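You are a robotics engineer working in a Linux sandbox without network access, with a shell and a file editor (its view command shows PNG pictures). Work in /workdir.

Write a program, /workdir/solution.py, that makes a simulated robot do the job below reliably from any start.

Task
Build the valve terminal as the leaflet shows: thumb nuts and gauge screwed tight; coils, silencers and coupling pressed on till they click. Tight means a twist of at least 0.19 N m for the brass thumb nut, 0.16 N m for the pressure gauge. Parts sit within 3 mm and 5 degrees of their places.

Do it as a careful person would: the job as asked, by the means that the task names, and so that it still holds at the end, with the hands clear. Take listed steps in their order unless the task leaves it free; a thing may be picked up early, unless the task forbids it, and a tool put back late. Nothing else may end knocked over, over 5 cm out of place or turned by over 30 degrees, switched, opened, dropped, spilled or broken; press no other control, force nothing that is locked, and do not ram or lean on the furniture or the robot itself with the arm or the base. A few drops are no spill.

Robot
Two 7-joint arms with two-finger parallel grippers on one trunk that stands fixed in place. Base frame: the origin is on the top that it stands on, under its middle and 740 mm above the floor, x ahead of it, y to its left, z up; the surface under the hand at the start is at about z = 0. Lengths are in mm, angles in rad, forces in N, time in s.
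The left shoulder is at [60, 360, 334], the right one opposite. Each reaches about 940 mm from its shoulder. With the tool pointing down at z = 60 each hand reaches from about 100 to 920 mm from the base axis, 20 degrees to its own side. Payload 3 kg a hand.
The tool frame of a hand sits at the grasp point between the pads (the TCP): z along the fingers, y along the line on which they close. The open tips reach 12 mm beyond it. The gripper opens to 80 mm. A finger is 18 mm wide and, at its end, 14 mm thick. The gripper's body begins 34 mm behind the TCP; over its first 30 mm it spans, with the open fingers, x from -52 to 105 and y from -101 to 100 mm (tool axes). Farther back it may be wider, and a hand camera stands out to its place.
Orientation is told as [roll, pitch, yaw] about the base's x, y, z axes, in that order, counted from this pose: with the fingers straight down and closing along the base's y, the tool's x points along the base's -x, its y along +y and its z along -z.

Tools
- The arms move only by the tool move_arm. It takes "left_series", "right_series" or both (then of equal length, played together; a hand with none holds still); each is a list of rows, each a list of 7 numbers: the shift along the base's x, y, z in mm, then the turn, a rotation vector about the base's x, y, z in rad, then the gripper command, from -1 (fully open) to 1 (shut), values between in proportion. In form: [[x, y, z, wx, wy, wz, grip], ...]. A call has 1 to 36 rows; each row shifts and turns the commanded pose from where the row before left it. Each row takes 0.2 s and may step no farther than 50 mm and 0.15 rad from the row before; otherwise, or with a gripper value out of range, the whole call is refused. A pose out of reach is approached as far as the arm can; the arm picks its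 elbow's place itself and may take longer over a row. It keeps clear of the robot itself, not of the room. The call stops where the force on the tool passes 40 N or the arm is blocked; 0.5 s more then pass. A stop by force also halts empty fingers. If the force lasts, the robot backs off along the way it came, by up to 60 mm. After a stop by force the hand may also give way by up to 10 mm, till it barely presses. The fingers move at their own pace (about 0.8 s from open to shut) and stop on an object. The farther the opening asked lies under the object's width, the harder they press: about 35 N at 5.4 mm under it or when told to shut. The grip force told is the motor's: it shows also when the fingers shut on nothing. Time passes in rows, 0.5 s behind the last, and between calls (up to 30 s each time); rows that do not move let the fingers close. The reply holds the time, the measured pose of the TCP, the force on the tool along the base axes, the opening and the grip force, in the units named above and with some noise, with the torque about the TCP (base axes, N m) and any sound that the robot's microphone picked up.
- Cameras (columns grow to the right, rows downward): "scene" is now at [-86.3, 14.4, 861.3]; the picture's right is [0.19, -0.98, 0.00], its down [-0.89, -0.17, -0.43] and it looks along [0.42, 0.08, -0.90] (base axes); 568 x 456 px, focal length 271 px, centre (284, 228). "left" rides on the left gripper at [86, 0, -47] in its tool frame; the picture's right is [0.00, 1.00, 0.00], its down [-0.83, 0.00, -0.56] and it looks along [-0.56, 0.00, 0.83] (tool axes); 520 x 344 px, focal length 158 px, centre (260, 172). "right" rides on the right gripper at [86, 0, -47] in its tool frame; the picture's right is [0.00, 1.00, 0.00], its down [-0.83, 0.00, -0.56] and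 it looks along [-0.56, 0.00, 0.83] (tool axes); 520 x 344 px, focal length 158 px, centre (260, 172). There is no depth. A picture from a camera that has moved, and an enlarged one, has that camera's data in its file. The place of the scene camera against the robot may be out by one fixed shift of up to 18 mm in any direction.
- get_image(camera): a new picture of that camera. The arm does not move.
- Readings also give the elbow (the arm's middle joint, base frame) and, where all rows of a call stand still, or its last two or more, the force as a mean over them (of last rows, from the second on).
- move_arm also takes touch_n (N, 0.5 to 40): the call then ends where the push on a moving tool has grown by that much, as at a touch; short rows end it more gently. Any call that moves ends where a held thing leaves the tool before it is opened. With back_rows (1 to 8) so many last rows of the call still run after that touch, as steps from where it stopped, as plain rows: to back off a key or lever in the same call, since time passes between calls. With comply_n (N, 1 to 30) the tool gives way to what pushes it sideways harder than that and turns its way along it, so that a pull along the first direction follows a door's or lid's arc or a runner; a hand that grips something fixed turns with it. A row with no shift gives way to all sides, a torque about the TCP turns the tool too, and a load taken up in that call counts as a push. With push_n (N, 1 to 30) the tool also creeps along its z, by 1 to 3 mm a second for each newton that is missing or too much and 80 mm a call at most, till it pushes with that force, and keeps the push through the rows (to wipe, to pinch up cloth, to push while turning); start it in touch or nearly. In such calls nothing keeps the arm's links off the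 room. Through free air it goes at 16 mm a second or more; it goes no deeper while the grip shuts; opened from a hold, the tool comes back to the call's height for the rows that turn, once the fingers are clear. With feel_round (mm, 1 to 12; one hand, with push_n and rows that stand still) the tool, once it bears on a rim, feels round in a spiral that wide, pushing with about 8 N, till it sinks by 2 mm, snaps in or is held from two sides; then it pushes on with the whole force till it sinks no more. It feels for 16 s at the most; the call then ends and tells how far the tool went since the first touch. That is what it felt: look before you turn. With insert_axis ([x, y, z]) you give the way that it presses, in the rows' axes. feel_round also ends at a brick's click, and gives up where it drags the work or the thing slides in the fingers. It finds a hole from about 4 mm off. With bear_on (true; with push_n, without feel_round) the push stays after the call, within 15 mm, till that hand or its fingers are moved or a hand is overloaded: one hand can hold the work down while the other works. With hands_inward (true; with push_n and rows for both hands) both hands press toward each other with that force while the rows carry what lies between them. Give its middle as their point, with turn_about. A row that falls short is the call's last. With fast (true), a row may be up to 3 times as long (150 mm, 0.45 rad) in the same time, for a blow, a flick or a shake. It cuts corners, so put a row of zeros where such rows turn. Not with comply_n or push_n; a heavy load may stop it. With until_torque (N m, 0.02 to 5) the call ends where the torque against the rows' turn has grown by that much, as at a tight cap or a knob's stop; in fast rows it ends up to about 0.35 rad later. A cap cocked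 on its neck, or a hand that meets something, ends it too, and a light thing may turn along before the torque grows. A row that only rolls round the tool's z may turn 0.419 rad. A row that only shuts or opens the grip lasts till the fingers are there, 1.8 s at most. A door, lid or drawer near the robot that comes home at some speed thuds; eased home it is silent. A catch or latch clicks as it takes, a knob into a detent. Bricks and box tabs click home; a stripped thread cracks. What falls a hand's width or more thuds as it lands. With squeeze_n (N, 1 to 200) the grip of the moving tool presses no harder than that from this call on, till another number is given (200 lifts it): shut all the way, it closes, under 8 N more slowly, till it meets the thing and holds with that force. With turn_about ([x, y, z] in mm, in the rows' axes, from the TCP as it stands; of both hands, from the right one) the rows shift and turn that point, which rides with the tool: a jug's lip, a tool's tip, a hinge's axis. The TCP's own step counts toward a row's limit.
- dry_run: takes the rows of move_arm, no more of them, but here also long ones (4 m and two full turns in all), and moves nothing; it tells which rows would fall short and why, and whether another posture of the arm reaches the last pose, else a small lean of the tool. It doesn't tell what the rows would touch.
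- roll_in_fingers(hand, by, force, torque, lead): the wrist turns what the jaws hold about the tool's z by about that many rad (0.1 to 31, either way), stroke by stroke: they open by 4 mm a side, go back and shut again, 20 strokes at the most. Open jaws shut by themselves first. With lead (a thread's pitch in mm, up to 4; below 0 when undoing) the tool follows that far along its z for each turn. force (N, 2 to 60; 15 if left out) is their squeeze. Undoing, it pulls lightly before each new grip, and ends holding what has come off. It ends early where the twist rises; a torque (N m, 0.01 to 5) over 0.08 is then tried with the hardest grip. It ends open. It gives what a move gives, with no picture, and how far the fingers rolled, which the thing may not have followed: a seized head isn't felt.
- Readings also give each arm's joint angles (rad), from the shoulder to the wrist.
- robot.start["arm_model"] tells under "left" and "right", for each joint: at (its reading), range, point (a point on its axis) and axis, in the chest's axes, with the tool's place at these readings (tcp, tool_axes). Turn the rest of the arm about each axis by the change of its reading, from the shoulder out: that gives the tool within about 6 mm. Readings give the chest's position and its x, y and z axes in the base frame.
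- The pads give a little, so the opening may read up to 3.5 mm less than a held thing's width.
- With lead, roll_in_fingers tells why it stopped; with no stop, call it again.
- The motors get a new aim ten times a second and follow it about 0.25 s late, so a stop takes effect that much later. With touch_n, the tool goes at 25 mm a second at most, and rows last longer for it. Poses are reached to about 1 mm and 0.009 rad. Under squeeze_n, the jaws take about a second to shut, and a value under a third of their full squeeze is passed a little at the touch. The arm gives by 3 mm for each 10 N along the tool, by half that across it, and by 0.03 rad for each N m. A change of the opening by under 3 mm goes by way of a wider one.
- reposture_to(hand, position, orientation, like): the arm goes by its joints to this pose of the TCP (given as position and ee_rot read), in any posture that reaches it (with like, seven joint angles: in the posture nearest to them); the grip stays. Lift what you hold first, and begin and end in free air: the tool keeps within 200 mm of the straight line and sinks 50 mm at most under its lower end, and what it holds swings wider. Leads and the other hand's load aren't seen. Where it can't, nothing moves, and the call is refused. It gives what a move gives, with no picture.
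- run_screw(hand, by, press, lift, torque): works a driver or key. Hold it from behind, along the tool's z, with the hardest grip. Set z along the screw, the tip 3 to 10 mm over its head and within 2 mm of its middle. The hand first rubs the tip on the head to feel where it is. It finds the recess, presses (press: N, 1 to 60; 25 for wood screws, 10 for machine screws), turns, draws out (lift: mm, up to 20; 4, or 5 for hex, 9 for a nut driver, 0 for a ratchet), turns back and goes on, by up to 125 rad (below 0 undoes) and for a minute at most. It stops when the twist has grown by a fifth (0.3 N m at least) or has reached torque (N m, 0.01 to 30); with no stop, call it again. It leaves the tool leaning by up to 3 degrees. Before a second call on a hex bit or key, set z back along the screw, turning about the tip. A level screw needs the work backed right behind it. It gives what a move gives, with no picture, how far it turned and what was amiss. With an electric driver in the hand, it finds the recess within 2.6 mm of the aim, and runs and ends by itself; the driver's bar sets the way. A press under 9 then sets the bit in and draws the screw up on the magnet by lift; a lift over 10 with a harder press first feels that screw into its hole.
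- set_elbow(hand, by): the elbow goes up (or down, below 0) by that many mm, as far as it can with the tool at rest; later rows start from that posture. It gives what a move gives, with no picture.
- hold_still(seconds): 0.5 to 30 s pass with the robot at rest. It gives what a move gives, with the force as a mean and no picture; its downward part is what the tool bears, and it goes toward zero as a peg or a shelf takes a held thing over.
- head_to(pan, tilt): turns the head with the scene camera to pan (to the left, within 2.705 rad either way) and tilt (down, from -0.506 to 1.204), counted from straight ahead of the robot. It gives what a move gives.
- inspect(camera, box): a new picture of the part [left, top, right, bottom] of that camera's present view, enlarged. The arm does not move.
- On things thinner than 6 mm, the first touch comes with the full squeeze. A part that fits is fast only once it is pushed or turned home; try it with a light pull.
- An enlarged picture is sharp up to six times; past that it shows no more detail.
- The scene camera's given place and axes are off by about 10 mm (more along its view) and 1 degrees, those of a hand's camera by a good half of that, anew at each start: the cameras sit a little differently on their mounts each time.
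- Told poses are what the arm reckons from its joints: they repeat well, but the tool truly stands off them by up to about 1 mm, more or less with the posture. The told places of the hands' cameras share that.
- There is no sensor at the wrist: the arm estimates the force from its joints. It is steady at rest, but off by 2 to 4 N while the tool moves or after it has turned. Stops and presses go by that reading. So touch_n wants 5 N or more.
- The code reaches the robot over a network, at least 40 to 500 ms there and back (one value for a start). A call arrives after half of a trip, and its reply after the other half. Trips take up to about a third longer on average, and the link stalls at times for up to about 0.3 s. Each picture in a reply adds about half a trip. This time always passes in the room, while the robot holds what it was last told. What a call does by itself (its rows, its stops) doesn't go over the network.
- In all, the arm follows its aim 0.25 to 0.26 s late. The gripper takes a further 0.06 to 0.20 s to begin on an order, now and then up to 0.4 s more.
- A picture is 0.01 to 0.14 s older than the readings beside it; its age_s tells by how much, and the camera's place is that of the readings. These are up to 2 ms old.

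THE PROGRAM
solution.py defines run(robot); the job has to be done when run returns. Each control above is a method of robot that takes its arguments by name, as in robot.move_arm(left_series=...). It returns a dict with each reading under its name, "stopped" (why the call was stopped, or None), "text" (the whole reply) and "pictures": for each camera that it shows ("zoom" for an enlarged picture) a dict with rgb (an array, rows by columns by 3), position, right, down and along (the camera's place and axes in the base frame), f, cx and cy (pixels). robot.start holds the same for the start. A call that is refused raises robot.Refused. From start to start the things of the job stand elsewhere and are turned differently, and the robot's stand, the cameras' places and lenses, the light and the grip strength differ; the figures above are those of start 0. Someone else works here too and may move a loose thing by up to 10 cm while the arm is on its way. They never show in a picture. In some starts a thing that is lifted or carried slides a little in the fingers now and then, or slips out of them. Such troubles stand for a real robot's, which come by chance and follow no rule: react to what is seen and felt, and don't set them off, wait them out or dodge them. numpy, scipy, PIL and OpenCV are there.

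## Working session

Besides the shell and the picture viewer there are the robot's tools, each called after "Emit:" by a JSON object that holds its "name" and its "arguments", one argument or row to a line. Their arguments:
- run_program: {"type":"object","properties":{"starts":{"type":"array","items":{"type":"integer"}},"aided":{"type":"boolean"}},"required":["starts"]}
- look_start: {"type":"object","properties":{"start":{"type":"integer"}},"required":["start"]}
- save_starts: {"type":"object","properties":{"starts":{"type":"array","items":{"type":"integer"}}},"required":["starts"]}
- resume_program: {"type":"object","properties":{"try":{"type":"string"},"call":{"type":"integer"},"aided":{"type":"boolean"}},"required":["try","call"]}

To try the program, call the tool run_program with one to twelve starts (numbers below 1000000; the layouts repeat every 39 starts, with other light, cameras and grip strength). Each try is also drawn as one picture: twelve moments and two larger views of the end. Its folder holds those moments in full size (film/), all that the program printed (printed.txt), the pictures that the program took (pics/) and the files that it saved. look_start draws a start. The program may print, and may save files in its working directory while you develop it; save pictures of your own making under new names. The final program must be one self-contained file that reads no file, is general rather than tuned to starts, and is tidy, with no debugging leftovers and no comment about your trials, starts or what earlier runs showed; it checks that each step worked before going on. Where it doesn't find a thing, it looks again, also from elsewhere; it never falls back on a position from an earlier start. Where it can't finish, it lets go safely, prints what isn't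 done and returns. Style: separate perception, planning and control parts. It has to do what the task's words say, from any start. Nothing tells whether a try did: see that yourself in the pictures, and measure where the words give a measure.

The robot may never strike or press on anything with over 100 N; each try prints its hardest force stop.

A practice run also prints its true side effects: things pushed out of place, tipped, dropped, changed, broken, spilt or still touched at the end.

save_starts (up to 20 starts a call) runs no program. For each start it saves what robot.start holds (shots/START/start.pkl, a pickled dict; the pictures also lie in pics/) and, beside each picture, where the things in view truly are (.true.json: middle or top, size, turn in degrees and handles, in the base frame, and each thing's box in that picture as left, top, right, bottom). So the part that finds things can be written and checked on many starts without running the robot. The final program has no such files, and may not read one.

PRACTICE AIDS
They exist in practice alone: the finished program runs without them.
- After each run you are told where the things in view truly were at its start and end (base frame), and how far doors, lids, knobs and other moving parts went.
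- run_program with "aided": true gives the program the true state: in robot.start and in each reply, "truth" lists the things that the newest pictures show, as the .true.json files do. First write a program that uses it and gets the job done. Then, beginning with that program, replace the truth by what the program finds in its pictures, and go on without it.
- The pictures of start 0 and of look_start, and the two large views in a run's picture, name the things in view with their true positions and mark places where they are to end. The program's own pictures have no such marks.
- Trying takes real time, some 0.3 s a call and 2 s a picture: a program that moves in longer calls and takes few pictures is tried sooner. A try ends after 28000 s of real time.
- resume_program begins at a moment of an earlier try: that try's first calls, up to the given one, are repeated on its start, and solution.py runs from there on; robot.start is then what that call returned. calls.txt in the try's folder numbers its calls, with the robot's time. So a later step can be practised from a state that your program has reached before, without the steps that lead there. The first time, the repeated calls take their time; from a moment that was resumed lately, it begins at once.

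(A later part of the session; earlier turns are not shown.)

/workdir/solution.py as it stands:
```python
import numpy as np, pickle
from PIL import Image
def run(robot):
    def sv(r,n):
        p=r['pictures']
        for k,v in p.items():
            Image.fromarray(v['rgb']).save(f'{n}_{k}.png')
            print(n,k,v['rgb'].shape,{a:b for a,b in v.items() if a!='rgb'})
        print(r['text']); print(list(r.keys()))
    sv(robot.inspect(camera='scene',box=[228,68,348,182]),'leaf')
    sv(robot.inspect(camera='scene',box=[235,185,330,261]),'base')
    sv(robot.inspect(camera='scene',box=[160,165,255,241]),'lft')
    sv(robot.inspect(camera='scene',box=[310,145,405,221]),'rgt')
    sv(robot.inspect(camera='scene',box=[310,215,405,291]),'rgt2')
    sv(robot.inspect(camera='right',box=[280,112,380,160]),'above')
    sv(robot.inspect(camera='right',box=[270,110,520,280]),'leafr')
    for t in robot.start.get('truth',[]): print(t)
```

View /workdir/runs/003_start0/leaf_zoom.png

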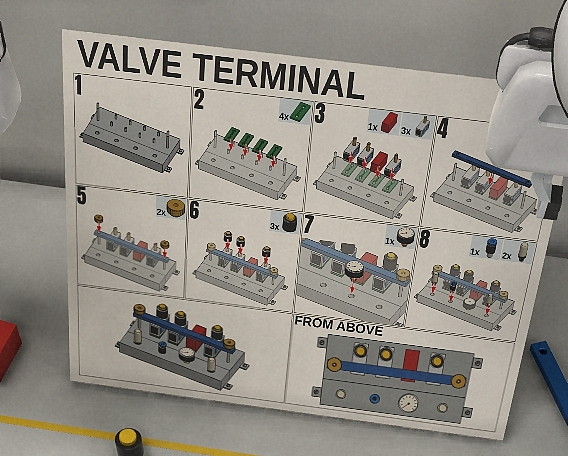

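View /workdir/runs/003_start0/base_zoom.png

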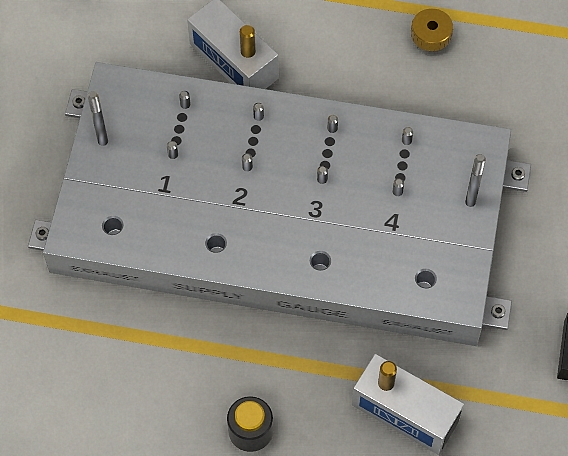

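View /workdir/runs/003_start0/lft_zoom.png

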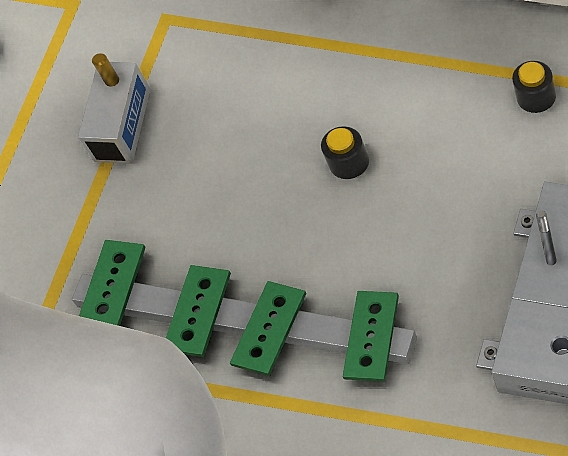

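View /workdir/runs/003_start0/rgt2_zoom.png

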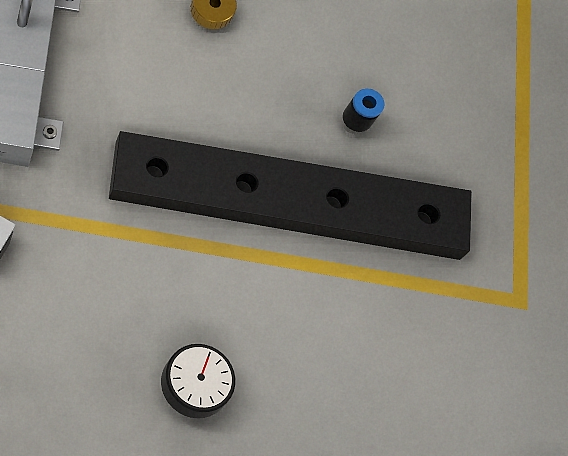

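View /workdir/runs/003_start0/above_zoom.png

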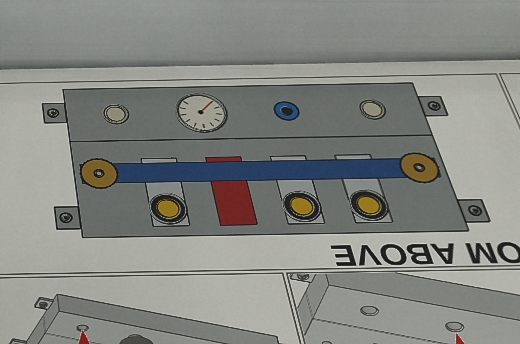

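View /workdir/runs/003_start0/film.png

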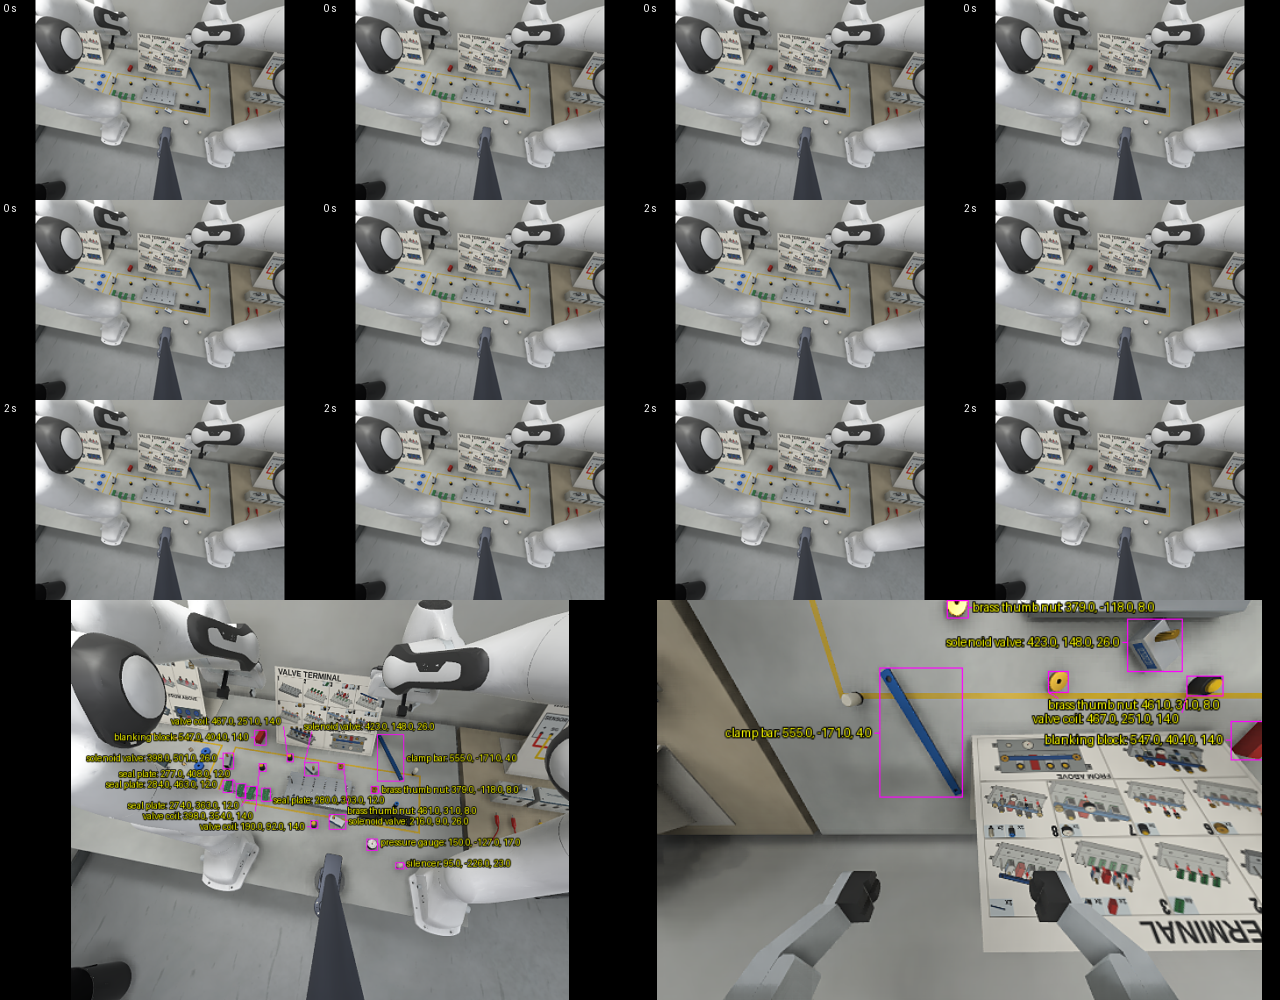

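```bash
cd /workdir; mkdir -p dev; cat > dev/ov.py <<'E'
import pickle, json, numpy as np, cv2
ims=[]
for s in range(20):
    d=pickle.load(open(f'shots/{s}/start.pkl','rb'))
    p=d['pictures']['scene']
    ims.append(p['rgb'][60:340,90:490])
    t=json.load(open(f'shots/{s}/pics/000_scene.true.json'))['things']
    print(s,len(t),d['left_position'],d['right_position'],d['head pan, tilt'],p['position'],p['f'],d['pictures']['left']['f'],d['pictures']['right']['f'], d['chest position'])
    print('    ','; '.join(f"{x['name'].split()[-1]} {x['centre'][0]:.0f},{x['centre'][1]:.0f},{x['centre'][2]:.0f} y{x['yaw']:.0f}"+(f" T{x['tilt']}" if x['tilt'] else '') for x in sorted(t,key=lambda x:x['name'])))
for k in range(0,20,6):
    sub=ims[k:k+6]
    while len(sub)<6: sub.append(sub[0]*0)
    m=np.vstack([np.hstack(sub[i:i+2]) for i in (0,2,4)])
    cv2.imwrite(f'dev/ov{k}.png',cv2.resize(m[...,::-1],None,fx=1.8,fy=1.8,interpolation=cv2.INTER_CUBIC))
E
python3 dev/ov.py
```

```text
0 16 [529.1, 413.3, 273.1] [542.4, -116.9, 289.6] [0.192, 1.131] [-86.3  14.4 861.3] 271.2 158.0 158.0 [-0.0, -0.0, 334.0]
     block 547,404,14 y-99; nut 461,31,8 y-10; nut 379,-118,8 y164; bar 555,-171,4 y27; gauge 150,-127,17 y122; plate 280,303,12 y-83; plate 274,363,12 y-96; plate 277,408,12 y-88; plate 284,463,12 y-87; silencer 95,-226,23 y143; valve 216,9,26 y-21; valve 423,148,26 y143; valve 398,501,26 y-82; coil 467,251,14 y-45; coil 190,92,14 y84; coil 398,354,14 y-144
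1 16 [470.8, 253.6, 290.8] [624.8, -303.4, 280.1] [0.086, 1.117] [-83.9   6.5 862.3] 225.7 158.0 158.0 [-0.1, 0.1, 334.0]
     block 510,205,14 y27; nut 160,-222,8 y-6; nut 423,-230,8 y-15; bar 341,-162,4 y180; gauge 382,-290,17 y161; plate 287,193,12 y-85; plate 280,254,12 y-90; plate 277,309,12 y-87; plate 280,366,12 y-90; silencer 480,-123,23 y-117; valve 234,100,26 y-147; valve 410,174,26 y129; valve 412,294,26 y-149; coil 449,53,14 y-123; coil 487,-61,14 y-156; coil 406,372,14 y97
2 16 [514.8, 433.3, 313.6] [558.9, -57.8, 339.5] [0.072, 1.105] [-82.6   5.5 863.2] 257.2 158.0 158.0 [0.0, -0.1, 334.0]
     block 538,183,14 y168; nut 390,-204,8 y-140; nut 438,75,8 y157; bar 174,-146,4 y-100; gauge 221,-160,17 y72; plate 280,198,12 y-90; plate 280,260,12 y-84; plate 276,317,12 y-91; plate 275,360,12 y-87; silencer 303,-311,23 y-36; valve 368,211,26 y25; valve 559,295,26 y149; valve 401,436,26 y11; coil 217,206,14 y83; coil 462,217,14 y-156; coil 457,353,14 y-29
3 16 [496.4, 243.7, 320.0] [540.4, -266.6, 335.3] [-0.019, 1.126] [-84.5  -1.4 861.6] 223.5 158.0 158.0 [-0.0, -0.1, 334.0]
     block 497,328,14 y34; nut 444,-507,8 y-170; nut 378,-321,8 y-84; bar 498,35,4 y-97; gauge 170,-98,17 y105; plate 276,94,12 y-94; plate 275,157,12 y-86; plate 281,216,12 y-80; plate 275,265,12 y-93; silencer 483,-215,23 y45; valve 249,331,26 y75; valve 189,201,26 y71; valve 413,206,26 y177; coil 485,-164,14 y-63; coil 180,-35,14 y-132; coil 408,96,14 y-10
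4 16 [525.1, 73.2, 359.4] [502.7, -420.3, 302.9] [-0.072, 1.162] [-88.4  -5.1 858.9] 237.2 158.0 158.0 [0.1, -0.0, 333.9]
     block 318,135,14 y-87; nut 42,-241,8 y-73; nut 382,-120,8 y-122; bar 404,-295,4 y-94; gauge 331,-300,17 y-59; plate 235,102,12 y-91; plate 229,146,12 y-93; plate 225,215,12 y-88; plate 230,266,12 y-90; silencer 274,-338,23 y-46; valve 497,207,26 y179; valve 337,269,26 y-52; valve 390,86,26 y-175; coil 369,3,14 y-121; coil 114,62,14 y-169; coil 454,-200,14 y-163
5 16 [542.1, 407.3, 278.2] [664.9, -161.8, 344.6] [0.086, 1.068] [-79.2   6.9 866.1] 237.8 158.0 158.0 [0.0, -0.1, 334.1]
     nut 432,36,8 y-1; nut 175,-377,8 y-77; bar 447,-240,4 y91; cap 380,515,7 y-90; gauge 315,-318,17 y89; plate 230,192,12 y-86; plate 232,245,12 y-97; plate 230,322,12 y-90; plate 230,366,12 y-90; silencer 301,-207,23 y-103; valve 412,-33,26 y-150; valve 495,338,26 y80; valve 403,381,26 y-136; coil 300,239,14 y28; coil 129,199,14 y-79; coil 412,183,14 y-20
6 16 [509.2, 67.0, 331.4] [447.6, -335.6, 323.5] [-0.14, 1.121] [-84.7 -10.5 862.1] 267.5 158.0 158.0 [-0.0, -0.0, 333.9]
     block 141,230,14 y52; nut 216,-238,8 y-97; nut 379,-381,8 y100; bar 432,-148,4 y-80; gauge 597,-430,17 y19; plate 280,-2,12 y-90; plate 276,66,12 y-99; plate 287,115,12 y-87; plate 274,166,12 y-88; silencer 333,-361,23 y-62; valve 404,60,26 y101; valve 100,-46,26 y53; valve 394,135,26 y97; coil 299,236,14 y109; coil 238,-186,14 y-90; coil 541,138,14 y-2
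7 16 [500.8, 169.3, 348.3] [531.1, -312.3, 372.6] [-0.091, 1.162] [-88.4  -6.5 859. ] 271.5 158.0 158.0 [-0.1, 0.2, 334.0]
     block 86,168,14 y-167; nut 435,-168,8 y163; nut 437,-114,8 y138; bar 316,-411,4 y85; gauge 424,-246,17 y-81; plate 278,205,12 y-81; plate 287,266,12 y-87; plate 280,310,12 y-90; plate 278,359,12 y-88; silencer 506,-16,23 y-103; valve 103,39,26 y-34; valve 445,22,26 y-77; valve 427,417,26 y-43; coil 343,419,14 y-136; coil 160,-25,14 y85; coil 530,240,14 y-167
8 16 [639.7, 230.3, 348.1] [491.2, -234.5, 351.5] [-0.159, 1.129] [-85.8 -11.9 861.3] 278.7 158.0 158.0 [-0.0, 0.1, 334.1]
     block 392,256,14 y-79; nut 412,-172,8 y-70; nut 215,-361,8 y36; bar 471,-275,4 y-88; gauge 383,-499,17 y37; plate 280,98,12 y-90; plate 274,159,12 y-92; plate 280,208,12 y-94; plate 280,266,12 y-90; silencer 143,-92,23 y35; valve 423,330,26 y132; valve 421,-80,26 y52; valve 226,-60,26 y-18; coil 491,198,14 y-96; coil 226,9,14 y-19; coil 443,71,14 y-126
9 16 [475.0, 474.7, 280.6] [526.7, 0.0, 305.8] [0.047, 1.145] [-86.5   3.5 860.2] 213.9 158.0 158.0 [0.1, -0.0, 334.0]
     block 204,302,14 y36; nut 456,226,8 y42; nut 169,-271,8 y-135; bar 390,-258,4 y-72; gauge 123,-67,17 y-16; plate 284,250,12 y-97; plate 280,310,12 y-75; plate 280,360,12 y-90; plate 280,416,12 y-90; silencer 422,-87,9 y91 T92; silencer 485,-89,23 y-144; valve 182,68,26 y161; valve 449,412,26 y95; valve 194,186,26 y-99; coil 384,463,14 y-128; coil 424,348,14 y-82
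10 16 [532.4, -87.5, 346.8] [393.2, -555.1, 381.6] [-0.799, 1.164] [-110.1  -51.3  858.8] 248.2 158.0 158.0 [0.1, -0.1, 334.0]
     block 386,-111,14 y-117; nut 446,-530,8 y131; nut 525,-571,8 y-48; gauge 226,-651,17 y-26; plate 285,-103,12 y-88; plate 281,-50,12 y-103; plate 286,19,12 y-97; plate 280,66,12 y-90; silencer 492,-513,23 y-66; silencer 183,-275,23 y-123; valve 89,-128,26 y-142; valve 206,0,26 y-29; valve 408,0,26 y-59; coil 441,-281,14 y-113; coil 433,-334,14 y-17; coil 175,61,14 y73
11 16 [512.6, 192.3, 284.5] [615.4, -313.1, 328.5] [-0.201, 1.121] [-85.4 -15.1 862. ] 225.3 158.0 158.0 [-0.1, 0.0, 334.0]
     block 357,61,14 y83; nut 243,-260,8 y-54; bar 464,-211,4 y59; gauge 441,-382,17 y-176; plate 272,45,12 y-95; plate 276,93,12 y-96; plate 283,168,12 y-97; plate 275,219,12 y-83; silencer 488,-354,23 y-78; valve 167,104,26 y46; valve 471,120,26 y16; valve 233,-48,26 y1; coil 459,-35,14 y172; coil 354,271,14 y-37; coil 420,194,14 y126; leaflet 654,-141,133 y-88
12 16 [620.7, -52.8, 307.4] [349.1, -396.9, 371.7] [-0.304, 1.147] [-89.8 -21.9 860.2] 242.7 158.0 158.0 [0.1, -0.1, 333.9]
     block 101,192,14 y93; nut 417,-381,8 y26; bar 412,-560,4 y-86; gauge 501,-470,17 y-31; plate 289,4,12 y-90; plate 280,54,12 y-90; plate 274,119,12 y-90; plate 284,168,12 y-85; silencer 238,-144,23 y-58; silencer 243,-203,23 y-1; valve 491,-54,26 y-25; valve 488,-244,26 y170; valve 425,-184,26 y151; coil 526,17,14 y-42; coil 490,-151,14 y-163; coil 121,5,14 y-91
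13 16 [613.8, 237.8, 320.9] [543.8, -331.7, 366.7] [-0.222, 1.122] [-85.9 -16.7 861.9] 211.9 158.0 158.0 [-0.0, -0.1, 333.9]
     block 118,182,14 y-19; nut 494,-187,8 y-163; nut 97,-246,8 y-161; bar 486,-450,4 y157; gauge 599,-360,17 y-60; plate 283,104,12 y-92; plate 282,167,12 y-83; plate 276,214,12 y-85; plate 280,266,12 y-90; silencer 448,-317,23 y112; valve 556,234,26 y-54; valve 350,282,26 y152; valve 446,57,26 y29; coil 142,-19,14 y-161; coil 88,102,14 y81; coil 98,46,14 y-118
14 16 [629.3, -34.0, 274.1] [384.9, -491.4, 314.7] [-0.784, 1.124] [-106.3  -53.5  861.8] 237.5 158.0 158.0 [-0.1, 0.0, 334.0]
     block 119,-182,14 y-175; nut 208,-448,8 y-44; bar 506,-705,4 y-166; cap 430,115,7 y-90; coupling 440,-481,17 y84; plate 277,-199,12 y-86; plate 279,-141,12 y-90; plate 285,-89,12 y-83; plate 280,-34,12 y-90; silencer 464,-277,23 y-146; valve 135,-106,26 y73; valve 400,-21,26 y59; valve 451,-198,26 y136; coil 456,-426,14 y95; coil 372,-211,14 y146; coil 211,-247,14 y-83
15 16 [606.2, 19.4, 365.6] [421.1, -507.2, 363.1] [-0.255, 1.169] [-91.3 -17.8 858.4] 239.2 158.0 158.0 [0.2, -0.0, 334.0]
     block 37,189,14 y38; nut 141,-135,8 y-156; nut 233,-330,8 y135; bar 450,-387,4 y172; plate 179,42,12 y-104; plate 178,102,12 y-81; plate 188,171,12 y-88; plate 180,216,12 y-90; silencer 278,-450,23 y-143; silencer 301,-264,23 y-132; valve 293,41,26 y-79; valve 378,-99,26 y-18; valve 368,299,26 y-71; coil 357,-10,14 y85; coil 370,-197,14 y89; coil 332,107,14 y-97
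16 16 [527.5, 187.9, 352.9] [656.7, -203.1, 305.6] [-0.073, 1.126] [-84.6  -5.6 861.7] 269.2 158.0 158.0 [0.0, 0.1, 334.0]
     block -6,157,14 y-65; nut 394,-149,8 y-174; nut 78,-207,8 y84; bar 367,-364,4 y144; plate 224,154,12 y-88; plate 229,212,12 y-82; plate 232,271,12 y-94; plate 223,315,12 y-94; silencer 197,-130,23 y-116; silencer 393,-225,23 y166; valve 385,-41,26 y77; valve 100,-4,26 y-79; valve 325,166,26 y128; coil 459,232,14 y168; coil 42,215,14 y13; coil 117,75,14 y-153
17 16 [631.4, 193.1, 347.6] [623.0, -285.1, 295.9] [-0.164, 1.105] [-83.4 -12.7 863.3] 279.3 158.0 158.0 [-0.2, 0.2, 334.1]
     block 191,351,14 y170; nut 450,-299,8 y-91; nut 145,-153,8 y-167; bar 296,-491,4 y-167; gauge 369,-286,17 y-144; plate 280,154,12 y-85; plate 286,210,12 y-91; plate 276,276,12 y-91; plate 280,316,12 y-90; silencer 506,-304,23 y165; valve 200,-39,26 y-18; valve 456,278,26 y-135; valve 431,2,26 y0; coil 386,403,14 y-138; coil 381,222,14 y-85; coil 156,143,14 y-61
18 16 [472.6, 468.1, 337.1] [517.7, -27.3, 289.5] [0.012, 1.133] [-8.510e+01  8.000e-01  8.611e+02] 221.5 158.0 158.0 [0.0, 0.0, 333.9]
     block 504,515,14 y-90; nut 487,128,8 y-54; nut 401,-89,8 y-89; bar 373,-313,4 y-2; gauge 169,133,17 y-141; plate 280,294,12 y-85; plate 279,351,12 y-88; plate 287,404,12 y-90; plate 277,461,12 y-78; silencer 350,-106,23 y-17; valve 403,370,26 y54; valve 432,14,26 y38; valve 482,429,26 y137; coil 240,89,14 y50; coil 214,212,14 y-32; coil 384,482,14 y-113
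19 16 [516.6, -104.5, 338.8] [326.7, -462.3, 319.7] [-0.602, 1.096] [-95.3 -44.4 863.9] 275.6 158.0 158.0 [0.1, -0.1, 334.2]
     block 545,-64,14 y109; nut 219,-424,8 y130; nut 384,-681,8 y-127; bar 475,-529,4 y-109; gauge 204,-572,17 y-62; plate 280,-202,12 y-90; plate 283,-150,12 y-91; plate 282,-80,12 y-89; plate 280,-34,12 y-90; silencer 251,-316,23 y163; valve 52,-151,26 y153; valve 428,-198,26 y25; valve 476,-310,26 y96; coil 443,-50,14 y56; coil 418,-311,14 y-95; coil 453,-378,14 y93
```

View /workdir/dev/ov0.png

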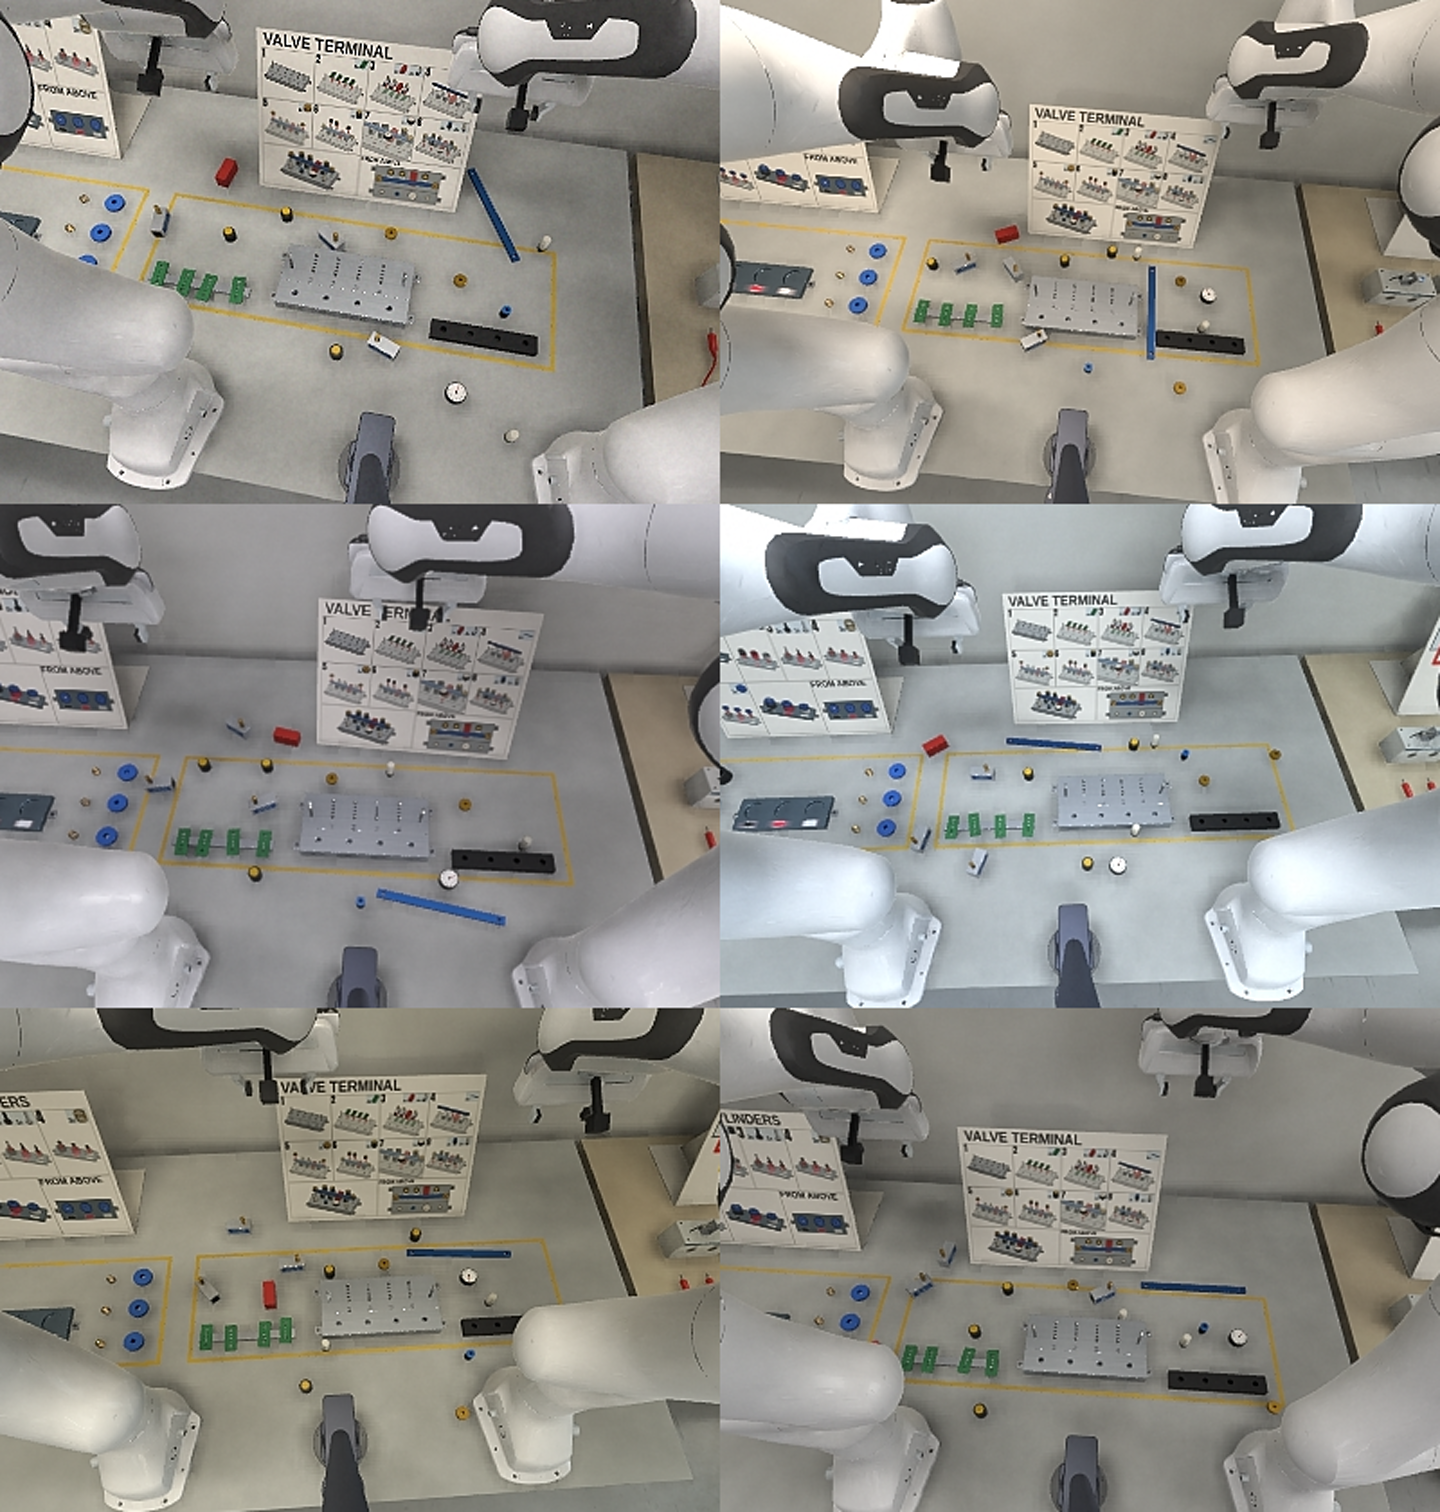

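View /workdir/dev/ov6.png

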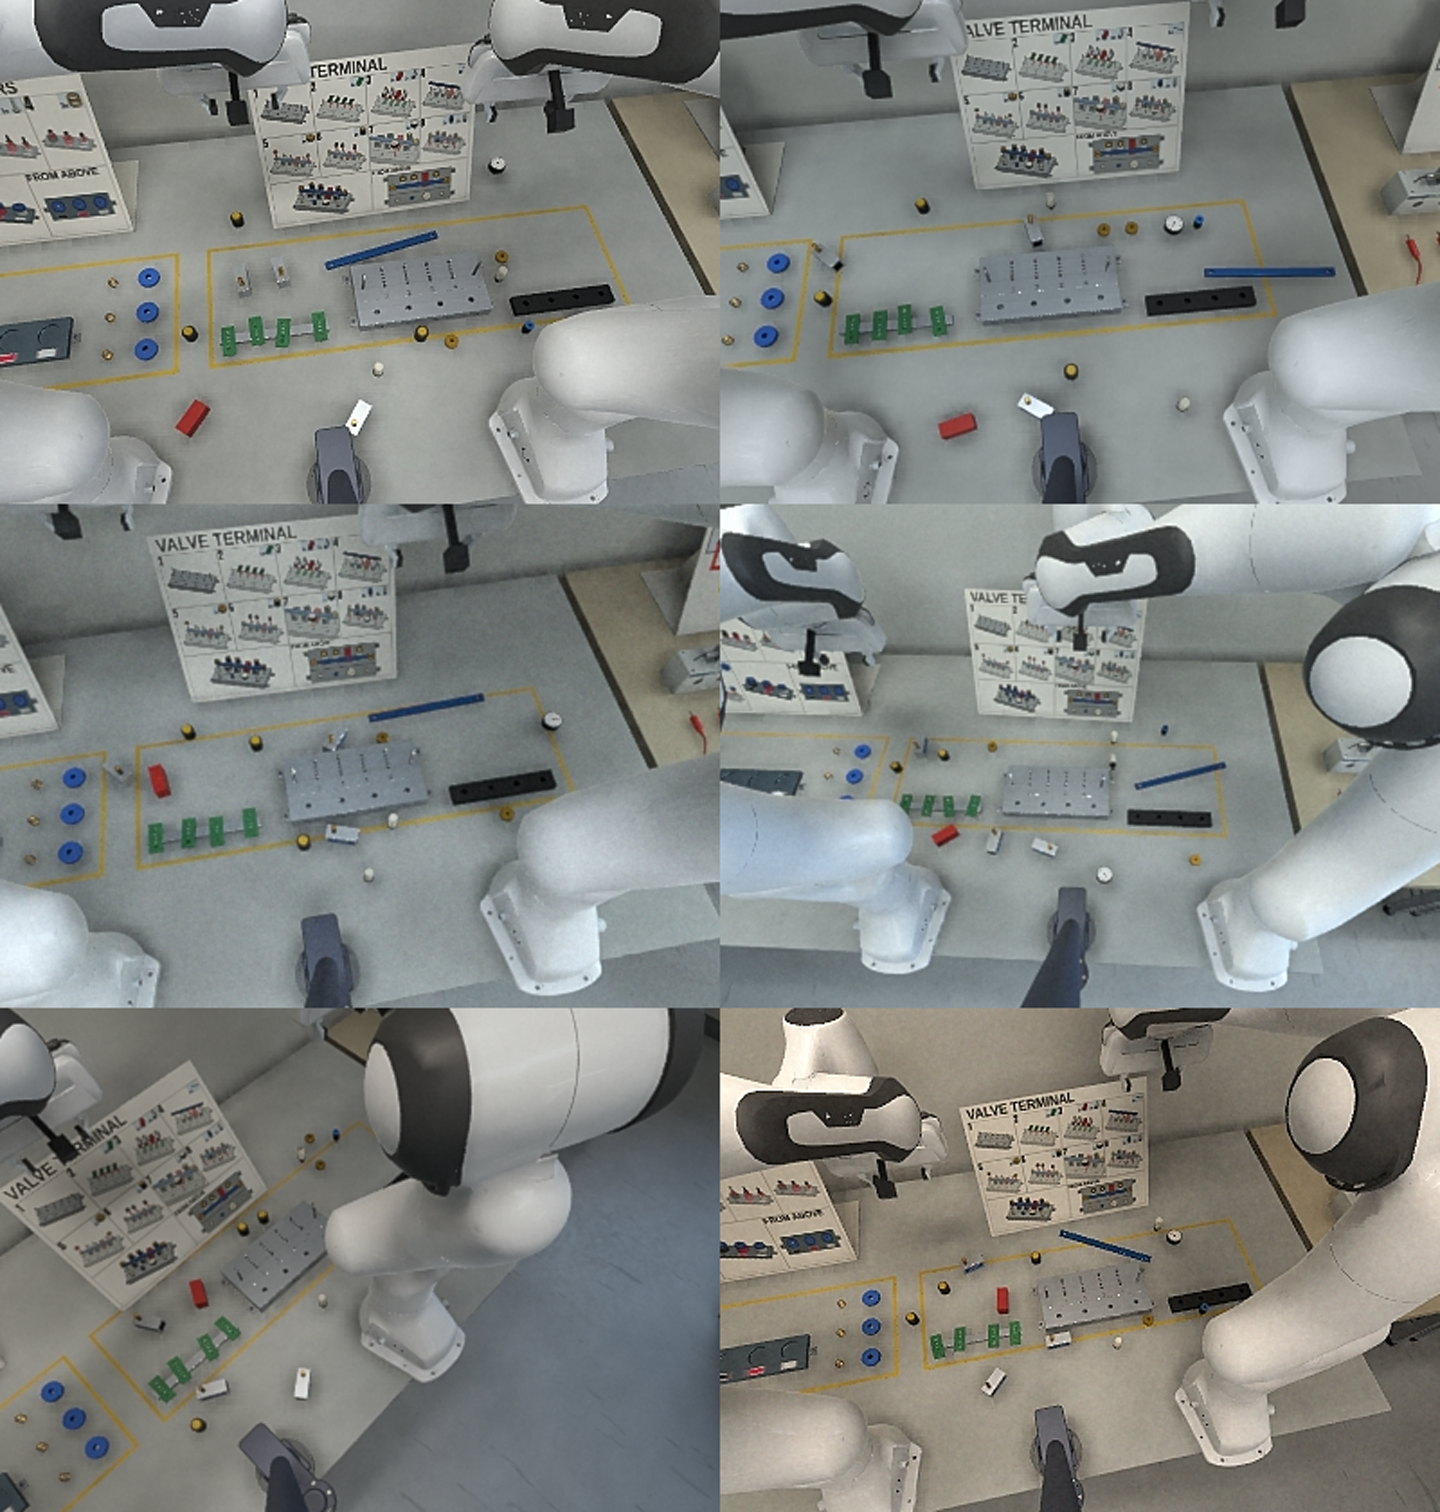

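```bash
cd /workdir; cat > dev/xlib.py <<'E'
import numpy as np, pickle, time
from scipy.spatial.transform import Rotation as Rot
R0=np.diag([-1.,1,-1])
def ori(yaw=0,pitch=0,roll=0): return Rot.from_euler('xyz',[roll,pitch,yaw]).as_matrix()@R0
class X:
    def __init__(s,robot):
        s.r=robot; s.last=dict(robot.start); s.g={'left':-1,'right':-1}; s.log=[]
    def upd(s,r):
        for k,v in r.items(): s.last[k]=v
        return r
    def pose(s,h):
        return np.array(s.last[h+'_position'],float), Rot.from_euler('xyz',s.last[h+'_ee_rot']).as_matrix()@R0
    def rows(s,h,p,R,step=40,g=None,rs=0.13):
        p0,Ra=s.pose(h)
        if R is None: R=Ra
        d=np.array(p,float)-p0; w=Rot.from_matrix(R@Ra.T).as_rotvec()
        n=int(max(1,np.ceil(np.linalg.norm(d)/step),np.ceil(np.linalg.norm(w)/rs)))
        if g is not None: s.g[h]=g
        return [[*map(float,d/n),*map(float,w/n),float(s.g[h])]]*n
    def mv(s,h,rows,**k):
        t=time.time(); t0=s.last['time_s']
        r=s.upd(s.r.move_arm(**{h+'_series':rows},**k))
        s.pr(h,r,f'n={len(rows)} real={time.time()-t:.1f} sim={r["time_s"]-t0:.1f}')
        return r
    def pr(s,h,r,x=''):
        extra=[l for l in r['text'].split('\n') if not l.startswith(('left_','right_','chest','head pan','time_s'))]
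        print(h[0],r[h+'_position'],r[h+'_ee_rot'],'F',r[h+'_force'],'T',r[h+'_wrist_torque'],'o',r[h+'_opening'],r[h+'_gripper_force'],r['stopped'],extra,x)
    def go(s,h,p,R=None,step=40,g=None,hold=0,**k):
        rows=s.rows(h,p,R,step,g)+[[0,0,0,0,0,0,float(s.g[h])]]*hold
        return s.mv(h,rows,**k)
    def grip(s,h,mm,n=1,**k):
        s.g[h]=1-mm/40.
        return s.mv(h,[[0,0,0,0,0,0,s.g[h]]]*n,**k)
    def pic(s,cam,box=None,tag=''):
        t=time.time()
        r=s.r.get_image(camera=cam) if box is None else s.r.inspect(camera=cam,box=[int(b) for b in box])
        p=dict(list(r['pictures'].values())[0]); p['cam']=cam; p['tag']=tag; p['box']=box
        p['poses']={h:s.pose(h) for h in ('left','right')}; p['truth']=r.get('truth')
        p['q']={h:s.last[h+'_joint angles'] for h in ('left','right')}
        p['open']={h:s.last[h+'_opening'] for h in ('left','right')}
        s.log.append(p); print('pic',len(s.log)-1,cam,tag,f'{time.time()-t:.1f}')
        return p
    def campose(s,h):
        p,R=s.pose(h); a=np.array([-0.5624,0,0.8269]); d=np.array([-0.8269,0,-0.5624])
        return p+R@[85.3,0,-47.5],R@[0,1,0],R@d,R@a
    def look(s,h,pt,zoom,tag=''):
        c,r,d,a=s.campose(h); v=np.array(pt)-c
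        u=260+158*(v@r)/(v@a); w=172+158*(v@d)/(v@a); W=520/zoom; H=344/zoom
        l=np.clip(u-W/2,0,520-W); t=np.clip(w-H/2,0,344-H)
        return s.pic(h,[l,t,l+W,t+H],tag)
    def save(s): pickle.dump(s.log,open('log.pkl','wb'))
E
cat dev/xlib.py > solution.py; cat >> solution.py <<'E'
def run(robot):
    x=X(robot)
    try:
        r=x.go('left',[420,400,260],ori(0))
        print(r['text'],list(r.keys()),r['pictures'].keys())
        B=np.array([332,105,24.])
        for yaw,dx,dy,z,zoom in [(0,-10,0,120,1.6),(0,30,60,100,1.6),(0,30,-60,100,1.6),(0,-60,0,220,2.6),(0.9,0,0,130,1.6),(1.57,0,0,130,1.6),(-0.9,0,0,130,1.6),(-1.57,0,0,130,1.6)]:
            Rz=Rot.from_euler('z',yaw).as_matrix()
            p=B+Rz@[dx,dy,0]; p[2]=z
            print('aim',p)
            x.go('right',p,ori(yaw),hold=2)
            x.pic('right',tag='full')
            x.look('right',B,zoom,'base')
        for t in x.log[-1]['truth']: print(t)
        x.go('right',[380,-50,250],ori(0))
        print(robot.dry_run(right_series=[[0,500,-200,0,0,0,-1],[0,200,0,0,0,3,-1]])['text'])
        print(robot.dry_run(right_series=[[0,0,-20,0,0,0,-1]]))
        x.go('left',[380,270,200],ori(-1.57,-0.95))
        for yaw in (0,0.785,1.57,-0.785,-1.57):
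            x.go('right',[380,-50,200],ori(yaw),hold=2)
            x.look('left',[380,-50,270],2.6,'hand')
        x.pic('scene')
    finally: x.save()
E
```

```text
(no output)
```

Emit:
{"name": "run_program", "arguments": {
  "starts": [0],
  "aided": true
}}

```text
start 0: the program ran to its end; ended at 44 s after 40 calls; force stops 0; side effects: none; picture: runs/004_start0/film.png
truly, at the start (base frame, mm): seal plate middle [280.0, 303.0, 12.0], turned -83.0 degrees; solenoid valve middle [216.0, 9.0, 26.0], turned -21.0 degrees; seal plate middle [274.0, 363.0, 12.0], turned -96.0 degrees; solenoid valve middle [423.0, 148.0, 26.0], turned 143.0 degrees; seal plate middle [277.0, 408.0, 12.0], turned -88.0 degrees; blanking block middle [547.0, 404.0, 14.0], turned -99.0 degrees; seal plate middle [284.0, 463.0, 12.0], turned -87.0 degrees; solenoid valve middle [398.0, 501.0, 26.0], turned -82.0 degrees; clamp bar middle [555.0, -171.0, 4.0], turned 27.0 degrees; brass thumb nut middle [461.0, 31.0, 8.0], turned -10.0 degrees; brass thumb nut middle [379.0, -118.0, 8.0], turned 164.0 degrees; valve coil middle [467.0, 251.0, 14.0], turned -45.0 degrees; valve coil middle [190.0, 92.0, 14.0], turned 84.0 degrees; valve coil middle [398.0, 354.0, 14.0], turned -144.0 degrees; pressure gauge middle [150.0, -127.0, 17.0], turned 122.0 degrees; silencer middle [95.0, -226.0, 23.0], turned 143.0 degrees
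truly, at the end (base frame, mm): seal plate middle [280.0, 303.0, 12.0], turned -83.0 degrees; solenoid valve middle [216.0, 9.0, 26.0], turned -21.0 degrees; seal plate middle [274.0, 363.0, 12.0], turned -96.0 degrees; solenoid valve middle [423.0, 148.0, 26.0], turned 143.0 degrees; seal plate middle [277.0, 408.0, 12.0], turned -88.0 degrees; blanking block middle [547.0, 404.0, 14.0], turned -99.0 degrees; seal plate middle [284.0, 463.0, 12.0], turned -87.0 degrees; solenoid valve middle [398.0, 501.0, 26.0], turned -82.0 degrees; clamp bar middle [555.0, -171.0, 4.0], turned 27.0 degrees; brass thumb nut middle [461.0, 31.0, 8.0], turned -10.0 degrees; brass thumb nut middle [379.0, -118.0, 8.0], turned 164.0 degrees; valve coil middle [467.0, 251.0, 14.0], turned -45.0 degrees; valve coil middle [190.0, 92.0, 14.0], turned 84.0 degrees; valve coil middle [398.0, 354.0, 14.0], turned -144.0 degrees; pressure gauge middle [150.0, -127.0, 17.0], turned 122.0 degrees; silencer middle [95.0, -226.0, 23.0], turned 143.0 degrees
 [398.0, 501.0, 26.0], 'size': [24.0, 56.0, 51.0], 'yaw': -82.0, 'tilt': 0, 'foot_top_z': [0.0, 51.0]}, {'name': 'clamp bar', 'centre': [555.0, -171.0, 4.0], 'size': [240.0, 16.0, 8.0], 'yaw': 27.0, 'tilt': 0, 'foot_top_z': [0.0, 8.0]}, {'name': 'brass thumb nut', 'centre': [461.0, 31.0, 8.0], 'size': [25.0, 25.0, 15.0], 'yaw': -10.0, 'tilt': 0, 'foot_top_z': [0.0, 15.0]}, {'name': 'brass thumb nut', 'centre': [379.0, -118.0, 8.0], 'size': [25.0, 25.0, 15.0], 'yaw': 164.0, 'tilt': 0, 'foot_top_z': [0.0, 15.0]}, {'name': 'valve coil', 'centre': [467.0, 251.0, 14.0], 'size': [25.0, 25.0, 27.0], 'yaw': -45.0, 'tilt': 0, 'foot_top_z': [0.0, 27.0]}, {'name': 'valve coil', 'centre': [190.0, 92.0, 14.0], 'size': [25.0, 25.0, 27.0], 'yaw': 84.0, 'tilt':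 0, 'foot_top_z': [0.0, 27.0]}, {'name': 'valve coil', 'centre': [398.0, 354.0, 14.0], 'size': [25.0, 25.0, 27.0], 'yaw': -144.0, 'tilt': 0, 'foot_top_z': [0.0, 27.0]}, {'name': 'pressure gauge', 'centre': [150.0, -127.0, 17.0], 'size': [36.0, 36.0, 33.0], 'yaw': 122.0, 'tilt': 0, 'foot_top_z': [0.0, 33.0]}, {'name': 'silencer', 'centre': [95.0, -226.0, 23.0], 'size': [18.0, 18.0, 45.0], 'yaw': 143.0, 'tilt': 0, 'foot_top_z': [0.0, 45.0]}], 'pictures': {}}
l [380.4, 270.1, 201.2] [-0.009, -0.955, -1.564] F [5.1, 3.0, -0.2] T [-0.47, 0.38, -0.52] o 80.0 0.1 None ["left joints allow a turn about the tool's z of: [2.443, -4.538]"] n=14 real=2.9 sim=3.6
r [380.2, -49.6, 199.6] [-0.003, -0.005, 0.0] F [0.8, 1.5, -0.5] T [-0.25, -0.07, 0.08] o 80.0 0.1 None ["right joints allow a turn about the tool's z of: [2.094, -4.189]"] n=4 real=1.3 sim=1.3
pic 16 left hand 2.0
r [380.2, -50.1, 200.1] [0.0, 0.004, 0.788] F [-0.1, 2.0, 0.4] T [-0.33, 0.06, -0.03] o 80.0 0.1 None ["right joints allow a turn about the tool's z of: [2.793, -3.316]"] n=9 real=2.4 sim=2.6
pic 17 left hand 0.9
r [380.0, -50.2, 199.9] [0.002, -0.004, 1.567] F [0.6, -1.2, -0.1] T [0.03, 0.2, 0.12] o 80.0 0.1 None ["right joints allow a turn about the tool's z of: [3.665, -2.618]"] n=9 real=2.8 sim=2.5
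pic 18 left hand 0.9
r [379.8, -50.1, 200.2] [0.0, 0.0, -0.787] F [1.7, 0.9, -2.2] T [-0.09, 0.14, 0.1] o 80.0 0.0 None ["right joints allow a turn about the tool's z of: [1.222, -4.887]"] n=21 real=5.1 sim=4.9
pic 19 left hand 0.9
r [380.4, -50.1, 200.6] [0.002, 0.002, -1.569] F [1.2, 3.7, -1.3] T [-0.43, -0.09, -0.02] o 80.0 0.1 None ["right joints allow a turn about the tool's z of: [0.524, -5.76]"] n=9 real=2.3 sim=2.5
pic 20 left hand 1.4
pic 21 scene  1.0
```

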